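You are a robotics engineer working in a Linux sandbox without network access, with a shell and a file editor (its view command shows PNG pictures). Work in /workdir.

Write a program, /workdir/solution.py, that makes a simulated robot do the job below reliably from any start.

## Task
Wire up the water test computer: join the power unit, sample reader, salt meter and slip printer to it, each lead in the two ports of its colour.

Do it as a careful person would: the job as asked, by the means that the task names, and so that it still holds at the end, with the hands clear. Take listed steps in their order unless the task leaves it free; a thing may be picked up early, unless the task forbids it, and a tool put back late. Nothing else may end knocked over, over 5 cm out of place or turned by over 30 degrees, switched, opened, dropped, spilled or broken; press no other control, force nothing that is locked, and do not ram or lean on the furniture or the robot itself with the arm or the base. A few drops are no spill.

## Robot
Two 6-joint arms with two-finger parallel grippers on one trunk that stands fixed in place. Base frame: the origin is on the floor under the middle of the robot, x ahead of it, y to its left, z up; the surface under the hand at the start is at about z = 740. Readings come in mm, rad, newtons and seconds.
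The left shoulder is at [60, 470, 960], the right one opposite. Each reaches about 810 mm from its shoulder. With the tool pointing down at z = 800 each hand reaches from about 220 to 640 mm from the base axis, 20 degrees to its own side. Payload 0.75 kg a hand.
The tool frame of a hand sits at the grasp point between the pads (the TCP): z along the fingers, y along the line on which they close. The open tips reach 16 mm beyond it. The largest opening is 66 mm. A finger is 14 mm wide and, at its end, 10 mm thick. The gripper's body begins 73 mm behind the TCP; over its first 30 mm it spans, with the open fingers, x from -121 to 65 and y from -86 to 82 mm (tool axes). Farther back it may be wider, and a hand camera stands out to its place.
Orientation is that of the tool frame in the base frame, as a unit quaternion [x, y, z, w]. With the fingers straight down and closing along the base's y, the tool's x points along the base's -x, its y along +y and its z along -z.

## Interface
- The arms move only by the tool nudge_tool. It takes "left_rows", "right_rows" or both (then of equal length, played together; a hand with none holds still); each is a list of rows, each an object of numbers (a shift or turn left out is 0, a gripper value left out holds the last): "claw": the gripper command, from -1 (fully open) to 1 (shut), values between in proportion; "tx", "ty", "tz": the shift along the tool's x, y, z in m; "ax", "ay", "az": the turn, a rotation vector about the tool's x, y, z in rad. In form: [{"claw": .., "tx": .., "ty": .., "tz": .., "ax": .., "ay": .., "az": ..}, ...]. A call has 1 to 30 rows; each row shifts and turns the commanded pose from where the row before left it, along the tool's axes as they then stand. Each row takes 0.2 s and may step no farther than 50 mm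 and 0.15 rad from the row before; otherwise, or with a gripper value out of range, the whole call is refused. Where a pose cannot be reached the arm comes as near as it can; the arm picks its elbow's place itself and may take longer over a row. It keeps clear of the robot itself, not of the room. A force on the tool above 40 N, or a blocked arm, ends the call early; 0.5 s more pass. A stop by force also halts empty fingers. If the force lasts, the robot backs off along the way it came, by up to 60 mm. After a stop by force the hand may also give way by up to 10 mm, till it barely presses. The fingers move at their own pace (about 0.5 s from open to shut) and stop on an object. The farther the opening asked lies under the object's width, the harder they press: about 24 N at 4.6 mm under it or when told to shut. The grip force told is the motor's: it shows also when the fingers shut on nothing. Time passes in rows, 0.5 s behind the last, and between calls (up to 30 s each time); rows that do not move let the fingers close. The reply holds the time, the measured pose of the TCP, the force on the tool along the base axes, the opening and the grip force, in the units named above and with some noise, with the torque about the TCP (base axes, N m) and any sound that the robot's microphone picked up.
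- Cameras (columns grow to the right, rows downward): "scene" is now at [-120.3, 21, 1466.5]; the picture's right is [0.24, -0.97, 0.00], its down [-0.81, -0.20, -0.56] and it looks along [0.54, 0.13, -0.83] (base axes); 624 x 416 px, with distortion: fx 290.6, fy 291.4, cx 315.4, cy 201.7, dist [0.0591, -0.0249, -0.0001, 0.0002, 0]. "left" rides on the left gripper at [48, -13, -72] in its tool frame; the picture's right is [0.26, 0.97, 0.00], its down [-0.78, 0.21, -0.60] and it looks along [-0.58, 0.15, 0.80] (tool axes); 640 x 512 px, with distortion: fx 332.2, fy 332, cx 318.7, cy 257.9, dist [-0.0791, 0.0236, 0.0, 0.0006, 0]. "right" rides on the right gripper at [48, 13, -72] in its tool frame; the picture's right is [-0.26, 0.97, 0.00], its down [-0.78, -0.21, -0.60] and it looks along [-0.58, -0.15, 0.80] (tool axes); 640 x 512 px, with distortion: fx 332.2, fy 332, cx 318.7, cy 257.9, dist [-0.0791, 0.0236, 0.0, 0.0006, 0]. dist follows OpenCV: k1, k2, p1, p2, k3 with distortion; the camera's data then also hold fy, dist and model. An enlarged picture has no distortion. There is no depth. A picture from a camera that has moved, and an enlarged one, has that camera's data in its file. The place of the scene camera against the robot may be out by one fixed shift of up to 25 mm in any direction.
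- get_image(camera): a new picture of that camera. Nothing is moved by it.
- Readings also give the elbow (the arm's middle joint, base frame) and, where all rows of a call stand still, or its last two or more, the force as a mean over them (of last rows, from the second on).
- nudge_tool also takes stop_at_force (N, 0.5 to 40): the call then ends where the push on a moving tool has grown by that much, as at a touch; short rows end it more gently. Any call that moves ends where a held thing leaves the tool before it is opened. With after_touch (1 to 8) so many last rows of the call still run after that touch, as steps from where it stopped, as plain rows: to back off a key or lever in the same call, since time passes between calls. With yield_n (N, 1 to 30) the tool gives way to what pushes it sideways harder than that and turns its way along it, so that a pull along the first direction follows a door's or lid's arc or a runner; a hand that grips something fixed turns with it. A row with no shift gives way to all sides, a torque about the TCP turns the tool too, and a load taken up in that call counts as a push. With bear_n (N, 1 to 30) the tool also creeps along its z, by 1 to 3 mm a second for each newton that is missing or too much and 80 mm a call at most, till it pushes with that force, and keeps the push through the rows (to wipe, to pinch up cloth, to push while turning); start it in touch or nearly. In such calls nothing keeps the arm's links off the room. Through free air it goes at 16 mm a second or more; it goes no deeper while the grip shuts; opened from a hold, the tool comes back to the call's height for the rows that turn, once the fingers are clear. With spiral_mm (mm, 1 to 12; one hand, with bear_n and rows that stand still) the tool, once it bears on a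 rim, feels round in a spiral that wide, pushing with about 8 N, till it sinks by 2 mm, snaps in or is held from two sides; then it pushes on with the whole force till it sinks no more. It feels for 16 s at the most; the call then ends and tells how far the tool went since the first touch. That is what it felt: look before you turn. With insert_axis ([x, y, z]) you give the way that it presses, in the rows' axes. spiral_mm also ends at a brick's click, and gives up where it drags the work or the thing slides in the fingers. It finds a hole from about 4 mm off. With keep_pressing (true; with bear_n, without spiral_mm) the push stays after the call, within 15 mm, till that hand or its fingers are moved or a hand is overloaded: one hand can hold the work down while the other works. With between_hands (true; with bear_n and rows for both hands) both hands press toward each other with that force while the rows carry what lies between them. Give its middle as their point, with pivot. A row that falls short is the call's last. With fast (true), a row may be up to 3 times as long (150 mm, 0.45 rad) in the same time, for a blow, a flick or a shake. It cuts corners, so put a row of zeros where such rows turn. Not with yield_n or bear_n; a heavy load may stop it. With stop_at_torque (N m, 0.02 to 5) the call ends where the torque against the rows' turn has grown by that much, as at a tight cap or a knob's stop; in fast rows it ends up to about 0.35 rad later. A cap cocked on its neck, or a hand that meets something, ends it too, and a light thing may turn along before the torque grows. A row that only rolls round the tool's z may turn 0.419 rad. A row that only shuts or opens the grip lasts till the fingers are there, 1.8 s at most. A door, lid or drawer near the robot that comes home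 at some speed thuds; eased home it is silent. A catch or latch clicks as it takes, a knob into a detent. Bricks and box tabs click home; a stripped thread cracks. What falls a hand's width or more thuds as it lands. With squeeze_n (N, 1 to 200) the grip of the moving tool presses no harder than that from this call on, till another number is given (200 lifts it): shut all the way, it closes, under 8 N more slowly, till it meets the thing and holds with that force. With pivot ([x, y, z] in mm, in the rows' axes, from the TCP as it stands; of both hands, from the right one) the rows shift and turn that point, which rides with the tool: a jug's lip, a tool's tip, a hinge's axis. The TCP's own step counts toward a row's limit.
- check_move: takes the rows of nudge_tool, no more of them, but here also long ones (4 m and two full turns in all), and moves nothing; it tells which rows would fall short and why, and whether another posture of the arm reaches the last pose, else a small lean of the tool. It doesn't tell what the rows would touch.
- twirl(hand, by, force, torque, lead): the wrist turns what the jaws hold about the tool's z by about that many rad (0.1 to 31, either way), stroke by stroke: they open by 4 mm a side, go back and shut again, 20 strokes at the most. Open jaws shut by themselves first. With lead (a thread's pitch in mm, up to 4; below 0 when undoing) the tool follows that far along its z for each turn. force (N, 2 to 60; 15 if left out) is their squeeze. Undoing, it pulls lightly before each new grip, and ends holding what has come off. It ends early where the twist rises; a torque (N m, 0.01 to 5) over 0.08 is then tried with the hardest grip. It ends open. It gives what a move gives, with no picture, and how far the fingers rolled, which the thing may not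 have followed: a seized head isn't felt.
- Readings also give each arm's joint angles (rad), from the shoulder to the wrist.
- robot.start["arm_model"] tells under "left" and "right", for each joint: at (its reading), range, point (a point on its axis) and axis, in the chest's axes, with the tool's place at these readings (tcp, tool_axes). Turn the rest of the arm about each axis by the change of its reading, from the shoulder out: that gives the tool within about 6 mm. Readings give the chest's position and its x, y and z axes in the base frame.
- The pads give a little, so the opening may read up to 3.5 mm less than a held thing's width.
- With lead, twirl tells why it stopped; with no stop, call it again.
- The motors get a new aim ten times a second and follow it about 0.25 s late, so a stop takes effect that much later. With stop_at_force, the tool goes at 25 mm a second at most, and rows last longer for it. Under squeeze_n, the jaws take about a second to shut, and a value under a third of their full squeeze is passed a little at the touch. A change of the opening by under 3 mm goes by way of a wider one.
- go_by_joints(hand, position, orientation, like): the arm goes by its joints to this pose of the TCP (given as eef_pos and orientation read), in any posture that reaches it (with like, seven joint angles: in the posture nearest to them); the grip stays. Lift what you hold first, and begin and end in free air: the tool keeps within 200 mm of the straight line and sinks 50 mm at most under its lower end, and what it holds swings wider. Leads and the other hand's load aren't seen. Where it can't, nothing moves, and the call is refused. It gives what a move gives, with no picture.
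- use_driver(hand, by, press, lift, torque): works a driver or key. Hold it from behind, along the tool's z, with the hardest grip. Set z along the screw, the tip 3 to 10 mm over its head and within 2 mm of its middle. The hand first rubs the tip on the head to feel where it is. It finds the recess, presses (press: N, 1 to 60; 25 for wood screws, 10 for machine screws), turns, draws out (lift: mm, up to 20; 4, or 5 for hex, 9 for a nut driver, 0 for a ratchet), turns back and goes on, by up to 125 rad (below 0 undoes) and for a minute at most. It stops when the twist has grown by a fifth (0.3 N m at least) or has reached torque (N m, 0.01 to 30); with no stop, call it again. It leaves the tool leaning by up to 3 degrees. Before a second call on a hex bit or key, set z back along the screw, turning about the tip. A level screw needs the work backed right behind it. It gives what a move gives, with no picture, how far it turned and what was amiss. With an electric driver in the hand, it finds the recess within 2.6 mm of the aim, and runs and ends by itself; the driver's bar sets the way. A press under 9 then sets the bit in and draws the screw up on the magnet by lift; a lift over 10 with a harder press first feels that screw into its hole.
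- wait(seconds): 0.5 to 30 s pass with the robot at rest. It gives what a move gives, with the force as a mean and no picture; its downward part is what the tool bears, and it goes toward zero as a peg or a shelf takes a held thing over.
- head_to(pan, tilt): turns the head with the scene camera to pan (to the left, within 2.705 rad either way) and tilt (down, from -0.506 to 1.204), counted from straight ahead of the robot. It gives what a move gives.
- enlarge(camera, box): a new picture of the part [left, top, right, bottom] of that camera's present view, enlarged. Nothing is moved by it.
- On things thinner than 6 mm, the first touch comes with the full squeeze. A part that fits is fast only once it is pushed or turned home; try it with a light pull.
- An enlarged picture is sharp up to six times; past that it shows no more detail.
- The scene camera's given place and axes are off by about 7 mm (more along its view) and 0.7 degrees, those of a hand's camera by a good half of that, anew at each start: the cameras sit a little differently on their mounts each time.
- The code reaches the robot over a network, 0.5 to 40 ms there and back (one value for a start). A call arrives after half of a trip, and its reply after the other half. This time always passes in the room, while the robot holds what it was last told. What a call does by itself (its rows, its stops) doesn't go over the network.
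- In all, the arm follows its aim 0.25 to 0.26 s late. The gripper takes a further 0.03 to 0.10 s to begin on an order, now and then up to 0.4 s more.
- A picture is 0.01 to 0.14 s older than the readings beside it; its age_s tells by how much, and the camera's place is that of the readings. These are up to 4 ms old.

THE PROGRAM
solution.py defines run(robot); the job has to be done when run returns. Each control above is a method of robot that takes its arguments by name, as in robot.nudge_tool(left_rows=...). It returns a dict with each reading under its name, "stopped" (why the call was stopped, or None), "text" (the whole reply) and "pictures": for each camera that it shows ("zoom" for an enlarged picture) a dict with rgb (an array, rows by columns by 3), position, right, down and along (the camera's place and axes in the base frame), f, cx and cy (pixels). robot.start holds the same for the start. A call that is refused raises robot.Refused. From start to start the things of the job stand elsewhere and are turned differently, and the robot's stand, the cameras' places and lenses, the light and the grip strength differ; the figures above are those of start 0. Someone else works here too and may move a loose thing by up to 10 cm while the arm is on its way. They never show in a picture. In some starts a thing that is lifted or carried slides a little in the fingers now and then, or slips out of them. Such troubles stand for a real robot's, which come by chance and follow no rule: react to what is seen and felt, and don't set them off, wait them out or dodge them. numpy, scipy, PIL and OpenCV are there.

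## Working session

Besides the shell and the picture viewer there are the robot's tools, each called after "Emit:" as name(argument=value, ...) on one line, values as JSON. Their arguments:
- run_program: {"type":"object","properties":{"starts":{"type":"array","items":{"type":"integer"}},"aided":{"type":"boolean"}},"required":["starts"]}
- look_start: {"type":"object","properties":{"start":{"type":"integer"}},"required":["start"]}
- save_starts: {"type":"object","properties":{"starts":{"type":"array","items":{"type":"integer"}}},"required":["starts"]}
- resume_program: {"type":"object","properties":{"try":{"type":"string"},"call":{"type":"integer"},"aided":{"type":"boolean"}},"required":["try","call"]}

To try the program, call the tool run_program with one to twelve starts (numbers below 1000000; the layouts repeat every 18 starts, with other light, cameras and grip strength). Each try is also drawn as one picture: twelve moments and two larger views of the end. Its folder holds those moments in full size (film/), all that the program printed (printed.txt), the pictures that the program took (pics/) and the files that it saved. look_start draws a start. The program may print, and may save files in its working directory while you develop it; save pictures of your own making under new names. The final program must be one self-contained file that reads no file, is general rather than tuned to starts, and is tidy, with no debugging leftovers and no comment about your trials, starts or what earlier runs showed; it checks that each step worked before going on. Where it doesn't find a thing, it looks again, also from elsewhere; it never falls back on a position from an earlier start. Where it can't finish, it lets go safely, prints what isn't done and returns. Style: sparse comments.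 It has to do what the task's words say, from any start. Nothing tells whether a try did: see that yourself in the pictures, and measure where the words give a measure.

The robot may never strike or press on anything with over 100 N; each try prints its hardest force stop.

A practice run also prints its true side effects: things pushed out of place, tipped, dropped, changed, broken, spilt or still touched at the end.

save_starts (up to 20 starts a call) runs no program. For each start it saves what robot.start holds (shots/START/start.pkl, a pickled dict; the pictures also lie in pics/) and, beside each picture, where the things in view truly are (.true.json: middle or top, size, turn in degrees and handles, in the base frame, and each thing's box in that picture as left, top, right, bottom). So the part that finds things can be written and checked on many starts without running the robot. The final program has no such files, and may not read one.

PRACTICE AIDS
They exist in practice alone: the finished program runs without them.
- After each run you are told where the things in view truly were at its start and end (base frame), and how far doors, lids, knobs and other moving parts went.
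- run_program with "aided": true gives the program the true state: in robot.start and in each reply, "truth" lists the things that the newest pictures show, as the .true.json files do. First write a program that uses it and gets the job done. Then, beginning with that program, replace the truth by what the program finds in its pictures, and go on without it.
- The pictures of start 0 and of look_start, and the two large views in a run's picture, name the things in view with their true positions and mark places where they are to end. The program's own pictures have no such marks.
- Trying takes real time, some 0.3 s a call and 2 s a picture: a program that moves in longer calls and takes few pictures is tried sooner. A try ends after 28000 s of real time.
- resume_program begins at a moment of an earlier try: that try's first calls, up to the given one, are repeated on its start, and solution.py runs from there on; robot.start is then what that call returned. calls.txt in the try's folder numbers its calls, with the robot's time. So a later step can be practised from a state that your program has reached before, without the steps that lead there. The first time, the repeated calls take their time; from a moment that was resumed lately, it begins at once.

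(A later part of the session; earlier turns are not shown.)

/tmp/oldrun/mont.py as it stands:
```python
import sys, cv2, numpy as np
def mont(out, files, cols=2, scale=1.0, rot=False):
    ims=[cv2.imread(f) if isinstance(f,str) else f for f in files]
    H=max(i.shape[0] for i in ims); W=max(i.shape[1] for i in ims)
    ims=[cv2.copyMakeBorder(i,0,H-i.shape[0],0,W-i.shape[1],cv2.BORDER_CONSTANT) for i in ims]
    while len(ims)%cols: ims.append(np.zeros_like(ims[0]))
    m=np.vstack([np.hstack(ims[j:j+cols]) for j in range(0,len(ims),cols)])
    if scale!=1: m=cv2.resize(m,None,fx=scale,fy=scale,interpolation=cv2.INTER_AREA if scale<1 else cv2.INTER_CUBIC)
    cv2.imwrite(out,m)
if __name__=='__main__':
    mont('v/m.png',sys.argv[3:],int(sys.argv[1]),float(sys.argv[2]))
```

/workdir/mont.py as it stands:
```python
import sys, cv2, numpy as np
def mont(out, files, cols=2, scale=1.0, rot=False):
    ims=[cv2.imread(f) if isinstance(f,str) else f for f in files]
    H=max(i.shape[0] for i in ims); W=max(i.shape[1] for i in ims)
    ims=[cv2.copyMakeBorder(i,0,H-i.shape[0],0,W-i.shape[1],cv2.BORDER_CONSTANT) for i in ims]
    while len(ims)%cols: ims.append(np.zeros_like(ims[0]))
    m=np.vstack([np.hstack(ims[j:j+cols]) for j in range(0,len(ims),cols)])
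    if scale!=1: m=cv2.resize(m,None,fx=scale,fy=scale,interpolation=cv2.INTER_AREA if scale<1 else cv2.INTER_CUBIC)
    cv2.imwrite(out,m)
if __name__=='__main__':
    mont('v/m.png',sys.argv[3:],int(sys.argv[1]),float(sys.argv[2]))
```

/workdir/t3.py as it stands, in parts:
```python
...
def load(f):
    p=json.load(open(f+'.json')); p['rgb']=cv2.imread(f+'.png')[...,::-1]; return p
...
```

```bash
cd /workdir && cat src/c_arm.py src/a_geom.py src/z_debug.py
```

```text
PARK = (290, 480, 980)
CRUISE, HIGH, OVERHEAD, LANE = 818.0, 965.0, 885.0, 65.0
# Of each joint, in N mm per rad.
STIFFNESS = 1000 * np.array([160, 165, 300, 110, 180, 90])


class Arm:
    """One arm: kinematics, moves that allow for the joints' friction, and its camera."""

    def __init__(self, robot, side):
        self.robot, self.side = robot, side
        self.sign = 1 if side == "left" else -1
        model, chest = robot.start["arm_model"][side], np.array(robot.start["chest position"])
        self.used = [i for i, axis in enumerate(model["axis"]) if np.any(axis)]
        self.zero, self.limits, self.axes, self.points = (
            np.array(model[key], float)[self.used] for key in ("at", "range", "axis", "point"))
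        self.axes, self.points = unit(self.axes), self.points + chest
        self.zero_tool = pose(model["tcp"] + chest, Rotation.from_matrix(np.transpose(model["tool_axes"])).as_matrix())
        self.links = np.linalg.norm(np.diff([*self.points[[1, 2, 4]], self.zero_tool[:3, 3]], axis=0), axis=1)
        self.lens = robot.start["pictures"][side]
        self.mount = None
        # From the scene camera's frame to the frame of this arm's readings.
        self.frame = np.eye(4)
        self.front = np.inf
        # The held plug's pose in the tool frame; where it lay, and its colour.
        self.held, self.taken = None, None
        self.snapped = False
        self.read(robot.start)
        self.command = self.tool

    def forward(self, joints):
        T, axes, points = np.eye(4), [], []
        for axis, point, angle in zip(self.axes, self.points, joints - self.zero):
            axes.append(T[:3, :3] @ axis)
            points.append(apply(T, point))
            R = cv2.Rodrigues(axis * angle)[0]
            T = T @ pose(point - R @ point, R)
        T = T @ self.zero_tool
        return T, np.vstack([np.cross(axes, T[:3, 3] - points).T, np.transpose(axes)])

    def solve(self, target, seed=None):
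        """Joint angles for a tool pose, and by how many mm they miss it."""
        joints = np.array(self.joints if seed is None else seed, float)
        weight = np.repeat([1, 200], 3)
        for _ in range(40):
            T, J = self.forward(joints)
            miss = np.r_[target[:3, 3] - T[:3, 3], cv2.Rodrigues(target[:3, :3] @ T[:3, :3].T)[0].ravel()] * weight
            if np.linalg.norm(miss) < 0.01:
                break
            J = J * weight[:, None]
            step = J.T @ np.linalg.solve(J @ J.T + 9 * np.eye(6), miss)
            joints = np.clip(joints + step * min(1, 0.4 / np.abs(step).max()), *self.limits.T)
        return joints, np.linalg.norm(miss)

    def stretch(self, tools):
        """The wrist's distance from the shoulder, as a share of the most that it can be."""
        wrist = tools[..., :3, 3] - self.links[2] * tools[..., :3, 2]
        return np.linalg.norm(wrist - self.points[1], axis=-1) / self.links[:2].sum()

    def strain(self, tools):
        """How awkward these tool poses are for the joints and for the plate that the arms stand on."""
        upper, fore, hand = self.links
        along = tools[:, :3, 2]
        way = tools[:, :3, 3] - hand * along - self.points[1]
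        span, out = np.linalg.norm(way, axis=1), unit(way * [1, 1, 0])
        slope = np.arcsin(way[:, 2] / span) - np.arccos(np.clip((span ** 2 + fore ** 2 - upper ** 2) / (2 * span * fore), -1, 1))
        outward, sideways = np.sum(along * out, 1), np.abs(np.cross(out, along)[:, 2])
        ahead = outward * np.cos(slope) + along[:, 2] * np.sin(slope)
        bend = outward * np.sin(slope) - along[:, 2] * np.cos(slope)
        yaw = wrap(heading(tools) + 180)
        roll = np.maximum(np.abs(yaw - np.degrees(np.arctan2(out[:, 1], out[:, 0]))), np.abs(yaw) + 20)
        body = apply(tools, HAND)
        plate = np.minimum(PLATE_FRONT + 9 - body[..., 0], PLATE_TOP - body[..., 2]).max(1)
        plate = np.maximum(plate, 2 * (PLATE_FRONT + 9 - apply(tools, fingers(62))[..., 0].min(1)))
        return (excess((self.stretch(tools) - 0.92) / 0.018) + excess((0.3 - bend - 0.5 * sideways) / 0.08)
                + excess((-0.2 - ahead) / 0.06) + excess((roll - 105) / 14) + excess(plate / 5))

    def read(self, reply):
        self.tool = pose(reply[self.side + "_eef_pos"], Rotation.from_quat(reply[self.side + "_orientation"]).as_matrix())
        self.width, self.force = reply[self.side + "_width"], np.array(reply[self.side + "_ft_force"])
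        self.joints = self.solve(self.tool, np.array(reply[self.side + "_joint angles"])[self.used])[0]

    def lead(self):
        """How far each joint's command is ahead of the joint."""
        return self.solve(self.command)[0] - self.joints

    def band(self, tool):
        """The leads (falling, rising) within which friction keeps each joint still."""
        reach = np.linalg.norm(tool[:2, 3] - self.points[1, :2])
        return np.array([[-3, -13 - 0.032 * reach, -8, -2.7, -5, -3], [3, 7, 6, 2.7, 5, 3]]) / 1000

    def rows(self, path, pace=25.0):
        rows, last = [], self.command
        for target in path:
            start, swing = last, to_vector(inv(last) @ target)[3:]
            way = target[:3, 3] - start[:3, 3]
            count = int(max(np.linalg.norm(way) / pace, np.linalg.norm(swing) / max(0.12, pace / 400))) + 1
            for share in np.arange(1, count + 1) / count:
                now = pose(start[:3, 3] + share * way, start[:3, :3] @ Rotation.from_rotvec(share * swing).as_matrix())
                step = to_vector(inv(last) @ now) / [1000, 1000, 1000, 1, 1, 1]
                rows.append(dict(zip(("tx", "ty", "tz", "ax", "ay", "az"), step.tolist())))
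                last = now
        return rows

    def can_follow(self, path):
        try:
            return "fall short" not in self.robot.check_move(**{self.side + "_rows": self.rows(path, 250)[:30]})["text"]
        except self.robot.Refused:
            return False

    def send(self, rows, **options):
        try:
            reply = self.robot.nudge_tool(**{self.side + "_rows": rows}, **options)
        except self.robot.Refused as refusal:
            raise Trouble(f"the {self.side} arm refused a move: {refusal}")
        self.read(reply)
        self.snapped |= "snap" in "".join(line for line in reply["text"].splitlines() if "heard" in line)
        if reply["stopped"] or "commanded pose" in reply["text"]:
            self.command = self.tool
        if self.held is not None and self.width < 11:
            self.held = None
            raise Trouble("the plug slipped out of the fingers")
        return reply["stopped"]

    def drive(self, path, pace=25.0, opening=None, rest=0):
        """Commands these poses in turn, as they are."""
        rows = self.rows(path, pace) + [{}] * rest
        if opening is not None:
            rows[0]["claw"] = 1 - opening / 33
        self.command = path[-1]
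        for first in range(0, len(rows), 30):
            stopped = self.send(rows[first:first + 30])
            if stopped:
                raise Trouble(f"the {self.side} arm was stopped: {stopped}")

    def move(self, *targets, pace=25.0, opening=None, rest=0, free=True):
        """Moves through these poses, commanding each joint beyond its goal by its friction band."""
        path, goal, lead = [], self.joints, self.lead()
        for target in targets:
            before, goal = goal, self.solve(target, goal)[0]
            band = self.band(target)
            lead = np.where(np.abs(goal - before) < 0.0008, np.clip(lead, *band), np.where(goal > before, band[1], band[0]))
            path.append(target @ inv(self.forward(goal)[0]) @ self.forward(goal + lead)[0])
        self.drive(path, pace, opening, rest)
        if distance(self.tool, targets[-1]) > 30:
            self.command = self.tool
            raise Trouble(f"the {self.side} arm fell short")
        if free:
            # The true command is never told; what the joints did shows where it must be.
            lead, way = self.lead(), self.joints - before
            moved = (np.abs(way) > 0.003) & (way * (goal - before) > 0)
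            likely = np.where(moved, np.where(way > 0, band[1], band[0]), np.clip(lead, *band))
            self.command = (self.command @ inv(self.forward(self.joints + lead)[0])
                            @ self.forward(self.joints + lead + 0.75 * (likely - lead))[0])

    def press(self, target, force):
        """Pushes with this force from this pose. A mere step ahead would push along the line from the shoulder."""
        goal = self.solve(target)[0]
        T, J = self.forward(goal)
        band = self.band(target)
        way = np.linalg.lstsq(J, np.r_[force, 0, 0, 0], rcond=None)[0]
        lead = np.where(way > 0, band[1], band[0]) + J[:3].T @ force / STIFFNESS
        self.drive([target @ inv(T) @ self.forward(goal + lead)[0]], pace=8, rest=2)

    def above(self, T, height):
        """The pose raised to this height, or as far toward it as is easy for the arm."""
        poses = np.array([raised(T, max(0, z - T[2, 3])) for z in np.linspace(CRUISE, height, 8)])
        strain = self.strain(poses)
        return poses[np.flatnonzero(strain < strain[0] + 2)[-1]]

    def travel(self, target, opening=None, height=CRUISE):
        """Goes there at a height that clears the leads, and along a lane that clears the devices."""
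        ends = [self.above(T, height) for T in (self.tool, target)]
        lane = []
        if abs(target[1, 3] - self.tool[1, 3]) > 25:
            for T in ends:
                T = shift(min(0, self.front - LANE - T[0, 3])) @ T
                body = apply(T, HAND)
                lane.append(raised(T, np.max(OVERHEAD - body[body[:, 0] > self.front - 10, 2], initial=0)))
        path = [self.tool]
        for T in (ends[0], *lane, ends[1]):
            if min(distance(T, path[-1]), distance(T, target)) > 4:
                path.append(T)
        self.move(*path[1:], target, pace=35, opening=opening)

    def park(self):
        home = pose(np.multiply(PARK, (1, self.sign, 1))) @ hand_axes(0, 0)
        if distance(self.tool, home) > 25:
            self.travel(home)

    def grip(self, opening):
        if opening:
            self.held = None
        return self.send([{"claw": 1 - opening / 33}])

    def picture(self, box):
        return self.robot.enlarge(camera=self.side, box=[int(v) for v in box])["pictures"]["zoom"]

    def calibrate(self):
        """Finds where the camera truly sits from how it sees the fingers against the table."""
        best = -1
        for yaw in (0, -45, 45):
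            self.move(pose((330, 200 * self.sign, 905)) @ hand_axes(yaw, -10), pace=40, opening=34)
            shots = []
            for opening in (34, 66):
                self.grip(opening)
                view = View(self.picture((120, 80, 520, 400)))
                view.camera = inv(self.tool) @ view.given
                shots.append((view, self.width))
            mount, support = fit_mount(shots)
            note("calibration", self.side, support, to_vector(inv(view.camera) @ mount))
            if support > best:
                best, self.mount = support, mount
            if best > 0.85:
                return

    def look(self, point, radius):
        """A view round this point, so many mm to each side, with the fingers masked."""
        c = apply(inv(self.tool @ self.mount), point)
        size = np.array(self.lens["rgb"].shape[1::-1])
        scale = self.lens["f"] / max(c[2], 30)
        half = size / 2 * np.clip(2 * radius * scale / size[1], 1 / 6, 1)
        middle = np.clip(c[:2] * scale + [self.lens["cx"], self.lens["cy"]], half, size - half)
        view = View(self.picture(np.r_[middle - half, middle + half]), self.tool @ self.mount)
        view.hide_fingers(self.tool, self.width)
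        return view
"""Wires up the water test computer: eight plugs into the ports of their colours."""
import itertools

import cv2
import numpy as np
from scipy import ndimage
from scipy.spatial.transform import Rotation

TABLE = 740.0
DEVICES = {"black": "power unit", "blue": "sample reader", "red": "salt meter", "yellow": "slip printer"}
COLOURS = tuple(DEVICES)
DEVICE_TOP = {"black": 826, "blue": 843, "red": 820, "yellow": 870}
COMPUTER_TOP = 815
# The plate that the arms stand on.
PLATE_FRONT, PLATE_UNDERSIDE, PLATE_TOP = 181, 790, 850

# Plug frame: origin in the middle of the body, x toward the pin, z up.
BODY = np.array([15.0, 9.0, 7.5])
BODY_ROUND = 2.9
BOOT = ((-15.0, 4.87), (-25.0, 3.13))
PIN = {"black": (10.0, 2.3, 2.3), "red": (14.0, 1.8, 1.8), "blue": (9.0, 6.0, 2.3), "yellow": (13.0, 6.0, 4.0)}
FLAT_PINS = ("blue", "yellow")

# Port frame: origin in the middle of the hole's mouth, x into the device, z up.
DISC = 15.0
PORT_HEIGHT = 40.0
HOLE = {"black": (3.2, 3.2), "red": (2.2, 2.2), "blue": (6.5, 2.8), "yellow": (6.5, 4.5)}

# Finger corners as (x, outward from the pad, z) in the tool frame: at the tip, and 40 mm behind it.
FINGER = np.array([[5, 0, 16], [-5, 0, 16], [5, 1.5, 16], [-5, 1.5, 16],
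                   [12.8, 3.7, -24], [-19, 3.7, -24], [12.8, 19.5, -24], [-12.8, 19.5, -24]])
HAND = np.array([(x, y, z) for z, xs in ((-73, np.linspace(-121, 65, 13)), (-125, (-121, 75)))
                 for x in xs for y in (-86, -30, 30, 86)])

# Points round a lying plug that the fingers may pass, by (x, y, z) in its frame.
AROUND = np.stack(np.meshgrid(np.arange(-30, 40.0), np.arange(-14, 15), np.arange(0, 31, 5), indexing="ij"), -1)

# Points at a lead's height all over the table.
MAP_STEP = 1.5
MAP = np.stack(np.meshgrid(np.arange(100, 620, MAP_STEP), np.arange(-600, 660, MAP_STEP), [TABLE + 3], indexing="ij"), -1)[:, :, 0]


class Trouble(Exception):
    """A step did not work out."""


def pose(position=(0, 0, 0), axes=None):
    T = np.eye(4)
    T[:3, 3] = position
    if axes is not None:
        T[:3, :3] = axes
    return T


def turn(x=0.0, y=0.0, z=0.0):
    return pose(axes=Rotation.from_euler("xyz", [x, y, z], degrees=True).as_matrix())


def shift(x=0.0, y=0.0, z=0.0):
    return pose((x, y, z))


def inv(T):
    return pose(-T[:3, :3].T @ T[:3, 3], T[:3, :3].T)


def apply(T, points):
    if T.ndim > 2:
        return points @ T[:, :3, :3].transpose(0, 2, 1) + T[:, None, :3, 3]
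    return np.asarray(points, float) @ T[:3, :3].T + T[:3, 3]


def to_vector(T):
    return np.r_[T[:3, 3], Rotation.from_matrix(T[:3, :3]).as_rotvec()]


def from_vector(v):
    return pose(v[:3], Rotation.from_rotvec(v[3:]).as_matrix())


def heading(T):
    return np.degrees(np.arctan2(T[..., 1, 0], T[..., 0, 0]))


def wrap(degrees):
    return (degrees + 180) % 360 - 180


def unit(v):
    return v / np.maximum(np.linalg.norm(v, axis=-1, keepdims=True), 1e-9)


def hand_axes(yaw, tilt):
    """Fingers down, leaning forward by tilt toward the heading yaw."""
    return turn(z=yaw) @ turn(y=180 - tilt)


def ring(count):
    angles = np.arange(count) * 2 * np.pi / count
    return np.column_stack([np.cos(angles), np.sin(angles)])


def corners(half):
    return np.array(list(itertools.product((-1, 1), repeat=3))) * np.asarray(half, float)


def raised(T, height):
    return shift(z=height) @ T


def level(T):
    return pose(T[:3, 3]) @ turn(z=heading(T))


def on_the_table(plug):
    return raised(plug, TABLE + BODY[2] - plug[2, 3])


def distance(a, b):
    return np.linalg.norm(a[..., :3, 3] - b[..., :3, 3], axis=-1)


def excess(x):
    return np.maximum(x, 0) ** 2


import os, pickle, time
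np.set_printoptions(suppress=True, linewidth=200, precision=1)
_calls = [0]; _pics = [0]


def _fmt(a):
    if isinstance(a, np.ndarray):
        if a.shape == (4, 4): return "<%d %d %d y%d>" % (*a[:3, 3], heading(a))
        if a.shape == (6,) and np.abs(a[3:]).max() < 3.2 and not getattr(a, "raw", 0): a = a * [1, 1, 1, 57.3, 57.3, 57.3]
        return "[" + " ".join("%.1f" % v for v in a.ravel()) + "]"
    if isinstance(a, (float, np.floating)): return "%.2f" % a
    if isinstance(a, (list, tuple)): return "(" + ", ".join(_fmt(x) for x in a) + ")"
    return str(a)


def note(*a):
    print("#%d p%d" % (_calls[0], _pics[0]), *[_fmt(x) for x in a], flush=True)


def extra(r):
    return [l for l in r["text"].split("\n") if not l.startswith(("left", "right", "chest", "head", "clock", "stops so far"))]


_fit = Fit.__init__; _last = []
def _fit2(self, start, parts, *a, **k):
    _fit(self, start, parts, *a, **k)
    view = parts[0][0]
    if getattr(view, "number", None) is None: return
    img = getattr(view, "drawn", None)
    if img is None:
        img = view.drawn = (255 * (np.clip(view.rgb[..., ::-1], 0, 255) / 255) ** 0.75).astype(np.uint8).copy()
    img = img.copy()
    for v, _, o in parts:
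        if v is view:
            px = v.project(apply(self.pose, o(v, self.pose)[0]))
            for p, s in zip(px, v.shows(px)):
                cv2.circle(img, tuple(np.clip(p * 4, -1e5, 1e5).astype(int).tolist()), 5, (0, 255, 0) if s else (255, 0, 255), -1, shift=2)
    cv2.putText(img, "p%d s%.2f" % (view.number, self.support), (5, 25), 0, 0.8, (0, 255, 255), 2)
    cv2.imwrite("dbg/%03d.jpg" % view.number, img)
Fit.__init__ = _fit2

_look = Arm.look
def _look2(self, *a, **k):
    v = _look(self, *a, **k); _pics[0] += 1; v.number = _pics[0]
    cv2.imwrite("dbg/%03d.jpg" % v.number, np.clip(v.rgb[..., ::-1], 0, 255).astype(np.uint8))
    pickle.dump(dict(pic=_last[0], camera=v.camera, tool=self.tool, width=self.width, side=self.side), open("dbg/%03d.pkl" % v.number, "wb"))
    return v
Arm.look = _look2


_rec = []
_send = Arm.send
def _send2(self, rows, **options):
    before = dict(tool0=self.tool, joints0=self.joints.copy(), command=self.command, held=self.held is not None)
    try:
        return _send(self, rows, **options)
    finally:
        r = _reply[0]
        _rec.append(dict(before, n=_calls[0], side=self.side, rows=rows, options=options, tool=self.tool, joints=self.joints.copy(), after=self.command,
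                         cj=self.solve(before["command"])[0], force=r[self.side + "_ft_force"], torque=r[self.side + "_torque"], clock=r["clock"], stopped=r["stopped"], width=self.width))
Arm.send = _send2
_reply = [None]


class _Robot:
    def __init__(self, r): self.r = r; self.start = r.start; self.Refused = r.Refused
    def __getattr__(self, n):
        f = getattr(self.r, n)
        def g(**k):
            _calls[0] += 1
            out = f(**k)
            if n == "nudge_tool": _reply[0] = out
            if n == "enlarge": _last[:] = [out["pictures"]["zoom"]]
            if n in ("nudge_tool", "go_by_joints", "wait") and extra(out): note("!!", str(extra(out)).replace("; the commanded pose is now the measured one", "")[:260])
            if n == "check_move" and "short" in out["text"]: note("check", out["text"][:130])
            if n == "enlarge" and k["camera"] == "scene": pickle.dump(_last[0], open("dbg/s%03d.pkl" % _calls[0], "wb"))
            return out
        return g


_run = run
def run(robot):
    os.makedirs("dbg", exist_ok=True)
    import sys
    out = sys.stdout; sys.stdout = open("log.txt", "w")
    try: _run(_Robot(robot))
    finally:
        pickle.dump(dict(rec=_rec, start={k: v for k, v in robot.start.items() if k != "pictures"}), open("rec.pkl", "wb"))
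        sys.stdout.close(); sys.stdout = out
        print("".join(l for l in open("log.txt") if not l.startswith("#"))[-900:])
```

```bash
cd /workdir && ls runs/040_start181/dbg | sed -n '68,95p' | tr '\n' ' ' && python3 mont.py 4 0.7 runs/040_start181/dbg/07[0-8].jpg runs/040_start181/dbg/083.jpg runs/040_start181/dbg/089.jpg runs/040_start181/dbg/090.jpg
```

```text
034.pkl 035.jpg 035.pkl 036.jpg 036.pkl 037.jpg 037.pkl 038.jpg 038.pkl 039.jpg 039.pkl 040.jpg 040.pkl 041.jpg 041.pkl 042.jpg 042.pkl 043.jpg 043.pkl 044.jpg 044.pkl 045.jpg 045.pkl 046.jpg 046.pkl 047.jpg 047.pkl 048.jpg 
```

View /workdir/v/m.png

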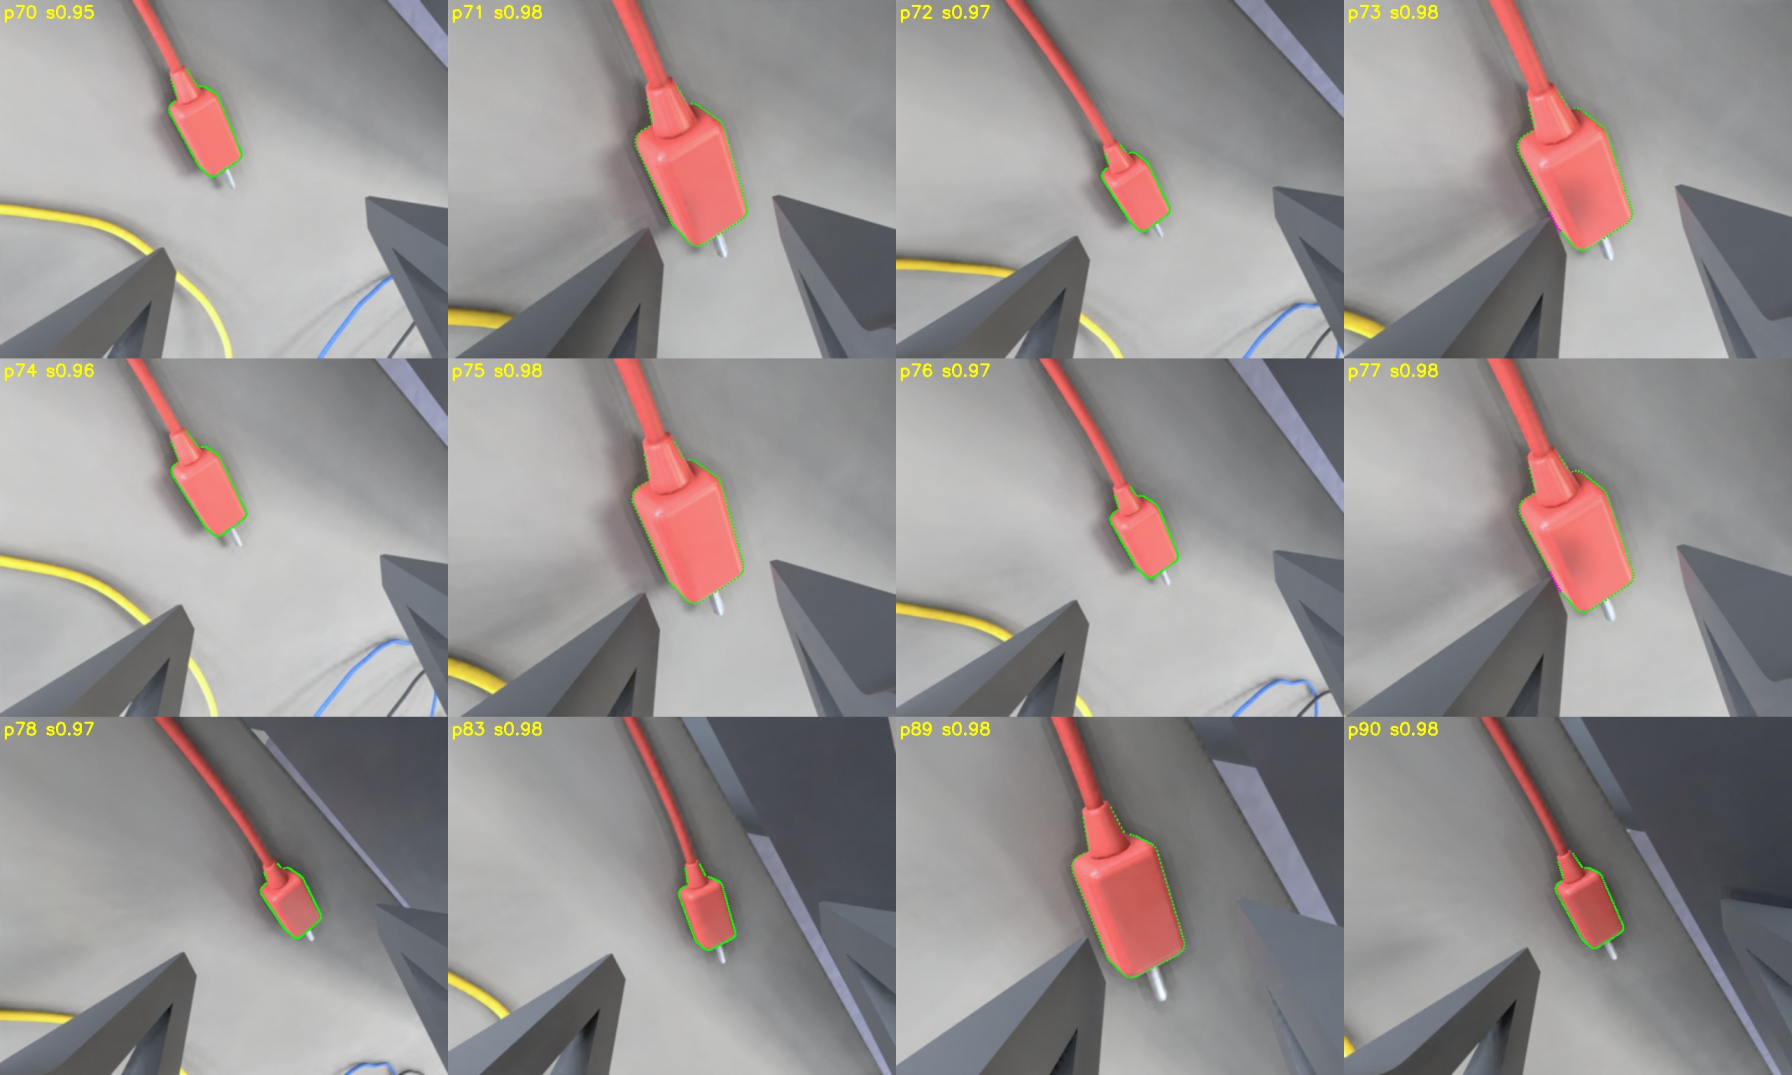

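```bash
cd /workdir && grep -n "plan\|register\|calibration\|ports\|grip\|miss" runs/040_start181/log.txt | cut -c1-170 | head -60
```

```text
1:#7 p0 calibration left 0.98 [-3.6 1.7 -1.2 0.3 -0.4 0.4]
2:#13 p0 calibration right 0.76 [1.0 0.2 -1.8 0.2 -0.3 0.4]
3:#18 p0 calibration right 0.77 [0.9 0.3 -0.4 0.0 -0.3 0.4]
4:#23 p0 calibration right 0.73 [-0.1 0.5 -1.5 0.3 0.2 0.5]
5:#29 p0 ports (<455 480 780 y0>, <471 199 779 y0>, <469 337 780 y0>, <469 74 780 y0>, <470 137 780 y0>, <475 -116 779 y0>, <459 -268 780 y0>, <467 12 780 y0>)
6:#31 p1 register left [9.2 -6.1 2.7] 0.94
7:#34 p2 register right [7.3 3.4 5.6] 0.94
12:#39 p2 plan the red port of the computer <412 -134 747 y-3> right tilt 26.00 cost 25.58 spot <280 -150 747 y0> wish
15:#45 p4 miss [-1.1 0.1 -0.2]
16:#46 p4 grip -3.00 0 16.90
22:#57 p4 plan the red port of the computer <279 -147 747 y0> right tilt 0.00 cost 15.60 spot <256 -96 747 y0> wish
25:#63 p6 miss [0.8 -0.6 0.6]
26:#64 p6 grip -3.00 0 17.20
31:#74 p6 plan the yellow port of the slip printer <347 -90 747 y-18> right tilt 14.00 cost 6.21 spot <352 -60 747 y0> wish
34:#80 p8 miss [-1.6 1.0 -1.4]
35:#82 p8 grip -3.00 0 17.30
40:#92 p8 plan the red port of the salt meter <402 -288 747 y0> right tilt 26.00 cost 0.82 spot None 
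43:#98 p10 miss [-1.2 -0.7 -0.8]
44:#99 p10 grip -3.00 0 17.20
73:#129 p16 plan the blue port of the computer <365 345 747 y-9> left tilt 14.00 cost 9.77 spot <292 192 747 y-18> wish
76:#135 p18 miss [1.0 -0.7 0.3]
77:#136 p18 grip -3.00 0 17.20
82:#146 p18 plan the blue port of the sample reader <391 494 747 y21> left tilt 14.00 cost 0.38 spot None 
85:#152 p20 miss [0.2 0.6 0.2]
86:#153 p20 grip -7.00 0 17.00
114:#183 p27 plan the black port of the power unit <388 160 747 y9> left tilt 14.00 cost 8.38 spot <400 246 747 y18> wish
117:#189 p29 miss [-1.1 0.6 -1.1]
118:#190 p29 grip -3.00 0 17.30
124:#200 p29 plan the black port of the computer <417 8 747 y0> left tilt 20.00 cost 0.02 spot None 
127:#206 p31 miss [-1.3 0.9 -1.9]
128:#208 p31 grip -3.00 0 17.00
155:#236 p37 plan the black port of the power unit <393 245 747 y-18> left tilt 14.00 cost 3.06 spot None 
158:#242 p39 miss [-1.1 1.4 -0.8]
159:#243 p39 grip -5.00 0 17.20
184:#270 p45 plan the yellow port of the computer <393 56 747 y-18> left tilt 38.00 cost 2.15 spot None 
187:#276 p47 miss [0.8 -1.5 1.2]
188:#277 p47 grip -3.00 0 16.90
215:#306 p53 plan the yellow port of the slip printer <351 -54 747 y3> right tilt 20.00 cost 0.02 spot None 
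218:#312 p55 miss [1.0 0.3 0.7]
219:#313 p55 grip -3.00 0 17.00
244:#341 p61 plan the blue port of the computer <294 188 747 y-33> left tilt 14.00 cost 3.31 spot None 
247:#347 p63 miss [0.1 -0.4 0.1]
248:#348 p63 grip -5.00 0 17.20
272:#376 p69 plan the red port of the computer <250 -54 747 y51> right tilt 14.00 cost 11.19 spot <316 12 747 y18> 
275:#382 p71 miss [2.1 1.8 6.7]
276:#384 p71 grip -3.00 0 0.10
282:#399 p73 plan the red port of the computer <250 -47 747 y53> right tilt 14.00 cost 16.91 spot <364 30 747 y0> 
285:#405 p75 miss [2.2 1.0 6.9]
286:#407 p75 grip -3.00 0 0.00
289:#415 p77 miss [1.1 0.1 6.2]
290:#417 p77 grip 3.00 0 3.50
295:#439 p82 plan the red port of the computer <217 -77 747 y75> right tilt 0.00 cost 24.32 spot <328 66 747 y0> 
299:#458 p87 plan the red port of the computer <216 -78 747 y75> right tilt 0.00 cost 32.37 spot <292 -24 747 y0> 
302:#464 p89 miss [1.4 -2.8 7.0]
303:#466 p89 grip 7.00 0 3.50
```

```bash
cd /workdir && cat > t40.py <<'E'
import pickle, sys, numpy as np
from scipy.spatial.transform import Rotation
np.set_printoptions(suppress=True, linewidth=200, precision=1)
d = pickle.load(open(f"runs/{sys.argv[1]}/rec.pkl","rb"))
for r in d["rec"]:
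    if int(sys.argv[2]) <= r["n"] <= int(sys.argv[3]):
        T = r["tool"]; tip = T[:3,3]+16*T[:3,2]
        print(r["n"], r["side"][0], "tip", tip, "z", np.round(T[:3,2],2).tolist(), "y", np.round(T[:3,1],2).tolist(), "cmd-", r["after"][:3,3]-T[:3,3], "F", np.array(r["force"]), "w", r["width"], np.round(r["joints"],2).tolist())
E
python3 t40.py 040_start181 376 392; python3 t40.py 040_start181 412 421;  python3 t40.py 040_start181 461 470; tail -5 runs/040_start181/log.txt | cut -c1-200; ls runs/040_start181
```

```text
377 r tip [262.1 -61.  804.6] z [-0.15, 0.43, -0.89] y [-0.71, 0.58, 0.4] cmd- [-6.8 10.3 -1.8] F [-5.1 -8.2  3.7] w 62.2 [0.93, 0.43, 1.92, 0.7, 0.63, -0.45]
379 r tip [251.4 -62.1 762.9] z [-0.19, 0.43, -0.88] y [-0.74, 0.53, 0.42] cmd- [-3.8 -2.  -4.2] F [3.  1.7 4.1] w 26.9 [0.94, 0.53, 1.93, 0.84, 0.58, -0.65]
381 r tip [247.1 -59.2 747. ] z [-0.19, 0.43, -0.88] y [-0.74, 0.52, 0.42] cmd- [-1.1  1.  -4.2] F [ -7.  -14.2  10.6] w 26.9 [0.95, 0.58, 1.93, 0.89, 0.55, -0.71]
382 r tip [247.3 -58.7 746.9] z [-0.19, 0.45, -0.87] y [-0.74, 0.52, 0.43] cmd- [ -4.6  -4.1 -11.1] F [ 3.2 -6.2 21.2] w 25.9 [0.94, 0.58, 1.94, 0.95, 0.54, -0.76]
383 r tip [243.2 -57.9 747.6] z [-0.2, 0.44, -0.88] y [-0.74, 0.52, 0.42] cmd- [ 4.6  4.3 13.1] F [-3.8 -5.7 -2.5] w 26.9 [0.95, 0.58, 1.94, 0.91, 0.55, -0.72]
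384 r tip [244.3 -54.8 751.9] z [-0.19, 0.45, -0.87] y [-0.75, 0.51, 0.43] cmd- [2.2 3.4 9.4] F [-0.8 -2.7  1.4] w 0.1 [0.95, 0.57, 1.93, 0.91, 0.56, -0.73]
385 r tip [243.9 -54.2 753.7] z [-0.19, 0.44, -0.88] y [-0.75, 0.51, 0.42] cmd- [2.6 2.8 7.6] F [-2.9 -6.5  2.5] w 29.8 [0.96, 0.56, 1.93, 0.9, 0.56, -0.71]
386 r tip [241.8 -61.3 785.9] z [-0.2, 0.42, -0.89] y [-0.73, 0.53, 0.42] cmd- [ 5.7  2.1 19.4] F [ 5.4  8.7 -8.2] w 29.8 [0.95, 0.47, 1.94, 0.76, 0.63, -0.54]
387 r tip [241.6 -62.7 786.3] z [-0.2, 0.41, -0.89] y [-0.74, 0.53, 0.42] cmd- [ 2.6  2.1 12.1] F [ 4.4  8.  -7.6] w 62.0 [0.95, 0.47, 1.94, 0.75, 0.63, -0.54]
389 r tip [246.2 -51.6 762. ] z [-0.24, 0.42, -0.88] y [-0.78, 0.46, 0.43] cmd- [2.4 0.6 0.3] F [-7.4 -7.5  4.8] w 26.9 [0.95, 0.57, 1.87, 0.81, 0.64, -0.69]
391 r tip [248.4 -48.8 746.8] z [-0.23, 0.41, -0.88] y [-0.78, 0.46, 0.42] cmd- [ 0.5  3.3 -4.1] F [ -7.7 -15.   13.9] w 26.8 [0.95, 0.61, 1.86, 0.83, 0.62, -0.71]
392 r tip [248.1 -48.5 747.2] z [-0.24, 0.42, -0.88] y [-0.77, 0.47, 0.43] cmd- [0. 0. 0.] F [1.1 1.6 3.1] w 27.6 [0.95, 0.61, 1.85, 0.84, 0.63, -0.71]
412 r tip [238.  -44.9 762.6] z [-0.26, 0.39, -0.88] y [-0.81, 0.4, 0.42] cmd- [ 2.1  2.6 -1.3] F [-4.9 -8.3  5.5] w 27.1 [0.97, 0.58, 1.83, 0.77, 0.68, -0.69]
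414 r tip [240.6 -40.4 746.2] z [-0.27, 0.39, -0.88] y [-0.82, 0.39, 0.42] cmd- [ 0.5  2.6 -3.8] F [ -9.1 -19.5  16.1] w 26.1 [0.97, 0.64, 1.81, 0.8, 0.67, -0.73]
415 r tip [241.2 -40.  746. ] z [-0.26, 0.41, -0.87] y [-0.81, 0.4, 0.43] cmd- [ -3.7  -2.2 -10.7] F [  1.1 -13.2  29. ] w 25.2 [0.96, 0.63, 1.82, 0.83, 0.65, -0.75]
416 r tip [241.  -39.9 746.2] z [-0.26, 0.4, -0.88] y [-0.81, 0.4, 0.43] cmd- [-1.9  1.2 -1.6] F [ -8.8 -21.4  20.8] w 25.6 [0.97, 0.64, 1.81, 0.81, 0.66, -0.73]
417 r tip [245.  -34.3 749.4] z [-0.25, 0.41, -0.88] y [-0.82, 0.4, 0.42] cmd- [-5.  -4.  -4.5] F [ 0.7 -8.1 17.5] w 3.5 [0.97, 0.64, 1.8, 0.81, 0.66, -0.73]
418 r tip [226.6 -69.5 748.8] z [-0.24, 0.42, -0.87] y [-0.82, 0.39, 0.42] cmd- [-2.2 -8.6  2.5] F [ 7.7 12.   5.4] w 0.1 [0.95, 0.55, 1.98, 0.93, 0.58, -0.9]
419 r tip [224.  -73.  747.6] z [-0.25, 0.42, -0.87] y [-0.82, 0.38, 0.42] cmd- [ 0.3 -5.2  3.7] F [2.2 5.  8.7] w 28.5 [0.95, 0.55, 2.0, 0.94, 0.58, -0.92]
420 r tip [216.2 -84.7 785.2] z [-0.26, 0.39, -0.88] y [-0.82, 0.39, 0.42] cmd- [ 3.6  0.3 18.6] F [ 6.   8.8 -9.1] w 29.9 [0.95, 0.43, 2.02, 0.79, 0.67, -0.75]
421 r tip [216.3 -86.1 785.5] z [-0.26, 0.39, -0.88] y [-0.82, 0.39, 0.42] cmd- [ 1.8  1.7 11.2] F [ 4.5  7.8 -8.3] w 62.1 [0.95, 0.43, 2.03, 0.79, 0.67, -0.75]
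461 r tip [214.8 -64.6 778.9] z [-0.41, 0.1, -0.91] y [-0.88, 0.23, 0.42] cmd- [ -3.    9.9 -19.5] F [ -6.1 -11.4   3.8] w 26.9 [1.01, 0.63, 1.64, 0.48, 1.07, -0.58]
463 r tip [214.1 -51.7 746.2] z [-0.41, 0.1, -0.91] y [-0.88, 0.22, 0.42] cmd- [-1.   6.2 -5.8] F [ -5.4 -11.4   5. ] w 26.9 [1.02, 0.73, 1.58, 0.49, 1.03, -0.6]
464 r tip [214.6 -51.1 745. ] z [-0.41, 0.1, -0.91] y [-0.88, 0.22, 0.42] cmd- [-1.4  5.7 -8.6] F [ -5.3 -17.8  18.3] w 25.9 [1.02, 0.73, 1.58, 0.49, 1.02, -0.6]
465 r tip [214.6 -51.  745. ] z [-0.41, 0.1, -0.91] y [-0.88, 0.23, 0.42] cmd- [-1.5  5.6 -1.6] F [ -8.5 -24.4  20.3] w 25.9 [1.02, 0.73, 1.58, 0.49, 1.02, -0.6]
466 r tip [216.9 -43.9 747.8] z [-0.41, 0.13, -0.9] y [-0.87, 0.23, 0.43] cmd- [-2.6 -3.1 -4.3] F [ 2.4 -5.6 15.9] w 3.5 [1.02, 0.73, 1.57, 0.51, 1.02, -0.61]
467 r tip [217.7 -42.1 749.5] z [-0.41, 0.14, -0.9] y [-0.88, 0.22, 0.43] cmd- [ -6.8  -8.  -14.1] F [ 6.2 -3.  24.4] w 0.1 [1.02, 0.73, 1.57, 0.51, 1.01, -0.61]
468 r tip [216.9 -42.8 745.8] z [-0.4, 0.13, -0.91] y [-0.88, 0.23, 0.42] cmd- [ -5.9  -7.4 -10.4] F [ 3.1 -3.5 20.7] w 28.7 [1.02, 0.73, 1.57, 0.51, 1.01, -0.61]
469 r tip [207.7 -52.7 784.1] z [-0.42, 0.1, -0.9] y [-0.88, 0.22, 0.43] cmd- [ 2.7 -2.2 19.4] F [ 6.6 11.6 -6.5] w 30.0 [1.03, 0.64, 1.61, 0.48, 1.09, -0.56]
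470 r tip [209.2 -53.6 783.8] z [-0.41, 0.11, -0.9] y [-0.88, 0.22, 0.43] cmd- [ 0.6  0.5 13.1] F [ 8.1 12.8 -8.5] w 61.6 [1.03, 0.64, 1.61, 0.48, 1.09, -0.57]
#626 p126 inspect the blue port of the sample reader gap 0.30 1.00 41 0.67 [-1.0 2.2 1.5 0.0 -0.2 0.6] [-0.1 -0.1 0.0 0.0 0.0] 50
#628 p127 inspect the black port of the power unit gap 0.10 1.00 46 0.65 [-1.1 2.4 1.3 0.0 -0.4 1.2] [-0.2 -0.0 0.0 -0.0 -0.0] 50
#632 p128 inspect the red port of the salt meter gap 0.50 0.99 48 0.54 [1.5 -4.1 1.5 -0.0 -0.5 -1.2] [0.0 -0.1 -0.0 -0.0 -0.0] 50
#634 p129 inspect the yellow port of the slip printer gap 0.30 0.99 40 0.62 [1.5 -4.3 1.8 -0.0 -0.4 -0.9] [0.2 -0.1 -0.0 -0.0 -0.0] 50
Not done: no plug is surely home in the red port of the computer.
calls.txt
dbg
film
film.png
log.txt
pics
printed.txt
rec.pkl
solution.py
```

```bash
cd /workdir && cat t25.py; cat test_hook.py; cat ed.py; grep -n "def fingers" -A8 src/b_vision.py
```

```text
# dry run of the planner on the true layouts (leads drawn as Bezier curves)
from layouts import *
import lib,sys
class R:
    Refused=Exception
    def check_move(self,**k): return {'text':''}
TOP={0:['yellow'],3:['yellow'],15:['yellow'],9:['yellow','black']}
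BGR=dict(black=(30,30,30),blue=(255,80,0),red=(0,0,230),yellow=(0,190,220))
def curve(a,b):
    t=np.linspace(0,1,200)[:,None]
    for k in range(30,400,10):
        q=np.array([apply(a,[-25,0,0]),apply(a,[-25-k,0,0]),apply(b,[-25-k,0,0]),apply(b,[-25,0,0])])
        cv=(1-t)**3*q[0]+3*t*(1-t)**2*q[1]+3*t*t*(1-t)*q[2]+t**3*q[3]
        if np.linalg.norm(np.diff(cv,axis=0),axis=1).sum()>440: break
    return np.vstack([np.linspace(apply(a,[15,0,0]),q[0],20),cv,np.linspace(q[3],apply(b,[15,0,0]),20)])
class FV:
    def __init__(s,st): s.st=st
    def likeness(s,c):
        m=np.zeros(MAP.shape[:2],np.float32); cv=curve(*s.st[c]); cv2.polylines(m,[((cv[:,1::-1]-MAP[0,0,1::-1])/1.5).astype(np.int32)],False,1,3); return m
lib.table_map=lambda v,m:m
ims=[]
for s in map(int,sys.argv[1:]):
    r=R(); r.start=pickle.load(open(f'shots/{s}/start.pkl','rb')); job=Job(r); b=job.bench
    ports,st,T=load(s); C=ports['red'][1]
    for c in COLOURS:
        for P in ports[c]: p=Port(c,P); p.on_computer=abs(P[1,3]-C[1,3])<130; b.ports.append(p)
    seated=[]; ups=list(TOP.get(s,['black'] if s in(1,2,13,14) else []))
    def survey(): b.views=[FV(st)]; b.loose={c:[P for P in st[c] if not any(P is q for q in seated)] for c in COLOURS}
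    b.survey=survey; b.crossings=lambda *a:list(ups)
    o='%2d'%s; im=np.full((200,470,3),235,np.uint8); px=lambda p:(int((620-p[1])*0.4),int((620-p[0])*0.4))
    for c in COLOURS:
        for P in ports[c]: cv2.circle(im,px(P[:3,3]),5,BGR[c],-1)
        cv2.polylines(im,[np.array([px(p) for p in curve(*st[c])])],False,BGR[c],1)
    for k in range(25):
        w0={p:p.waits for p in b.ports}
        try: m=job.next_move()
        except Trouble as e: o+=' !!'+str(e); break
        if not m: break
        port,arm,grasp,spot=m; wish=port.waits>w0[port]
        i=[P is port.plug for P in st[port.colour]].index(True); nm=port.colour[:3]+'RL'[b.ports_of(port.colour).index(port)]
        if port in job.far_pair() and ups and (wish or spot is None): ups.pop(0)
        if spot is None: new=port.place@shift(-15); seated.append(new); port.filled=True; o+=' '+nm
        else:
            new=spot.copy()
            o+=' %s%s(%d,%d,%d°%s%d)'%(nm,'w' if wish else 'r',-b.depth(new[:3,3]),new[1,3]-C[1,3]+31,heading(new),arm.side[0],round(np.degrees(np.arcsin(grasp[0,2]))))
            cv2.line(im,px(port.plug[:3,3]),px(new[:3,3]),(170,170,170),1); cv2.arrowedLine(im,px(apply(new,[-25,0,0])),px(apply(new,[25,0,0])),BGR[port.colour],3,tipLength=.3)
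        st[port.colour][i]=new
    print(o,flush=True); cv2.putText(im,str(s),(3,15),0,.5,(0,120,0),2); cv2.rectangle(im,(0,0),(469,199),(0,0,0)); ims.append(im)
mont('v/m.png',ims,3,1)

def _roll(pick, side, y0, z, way):
    arm = pick.arm
    arm.grip(30); arm.move(pick.at(z=24)); arm.grip(0)
    arm.move(pick.at(y=y0 * side, z=z), pace=4, rest=2, free=False)
    note("TEST top", y0, (inv(pick.plug) @ arm.tool @ shift(z=16))[:3, 3], arm.force)
    arm.move(pick.at(y=(y0 + way) * side, z=z), pace=3, free=False)
    arm.move(pick.at(y=(y0 + way) * side, z=30), pick.at(z=55)); arm.grip(62)

def _drop(pick, roll, h):
    arm = pick.arm
    note("TEST drop", roll, h)
    arm.move(pick.at(z=h), *(pick.plug @ shift(z=h) @ turn(x=-arm.sign * roll * s) @ pick.grasp for s in (0.5, 1)))
    arm.grip(30); arm.move(raised(arm.tool, 25), pick.at(z=60)); arm.grip(62)

def _work(self):
    bench = self.bench
    for arm in self.arms: arm.park()
    for arm in self.arms: arm.calibrate(); arm.park()
    bench.find_ports()
    for arm in self.arms: register(bench, arm, 190 * arm.sign); arm.park()
    bench.survey(); self.arrange()
    n = 0; mode = bench.ports[0].place[1, 3] > 360
    for port in [bench.ports_of("red")[0], bench.ports_of("blue")[1], bench.ports_of("yellow")[0]]:
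        try:
            _, arm, g, _ = self.relay_grasps(port.plug, 100)[0]
            pick = Pick(bench, arm, port.colour, arm.frame @ port.plug, g)
            arm.travel(pick.at(z=55), opening=62)
            tries = 0
            for k in range(7):
                for again in range(2):
                    try: pick.sight(); break
                    except Trouble: arm.move(pick.at(z=55))
                pick.close(-2)
                note("TEST width", str(port), arm.width)
                n += 1; side = (-1) ** n
                if arm.width < 15.5:
                    tries += 1
                    if tries < 2: note("TEST stroke", side); pick.topple(side)
                    elif tries < 4: _roll(pick, side, 1, 8, 20)
                    else: _drop(pick, 42, 28)
                else:
                    tries = 0
                    if mode: _roll(pick, side, (0, 3, -2)[k % 3], 5, (19, 15, 22)[k % 3])
                    else: _drop(pick, *((45, 28), (60, 45), (35, 20), (70, 58))[k % 4])
            arm.park()
        except self.faults as t: print("test trouble", t); self.clear_hands()
Job.work = _work
Pick.reaches = lambda self, *tools: np.ones(len(tools), bool)
def sub(path, old, new, n=1):
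    s=open(path).read(); assert s.count(old)>=1,(path,old); open(path,'w').write(s.replace(old,new,n))
def between(path, a, b, new):
    s=open(path).read(); i=s.index(a); j=s.index(b,i) if b else len(s); open(path,'w').write(s[:i]+new+s[j:])
G,V,A,B,H,J=('/workdir/src/'+n+'.py' for n in ('a_geom','b_vision','c_arm','d_bench','e_hands','f_job'))
120:def fingers(width):
121-    return np.vstack([finger(side, width) for side in (-1, 1)])
122-
123-
124-def find_edges(image, pixels, normals, reach):
125-    """Offset along each normal to where the image falls most steeply, and by how much it falls."""
126-    steps = np.arange(-np.ceil(reach) - 2, np.ceil(reach) + 2.1, 0.5)
127-    profile = sample_at(image, pixels[:, None] + steps[None, :, None] * normals[:, None])
128-    fall, steps = profile[:, :-6] - profile[:, 6:], steps[3:-3]
```

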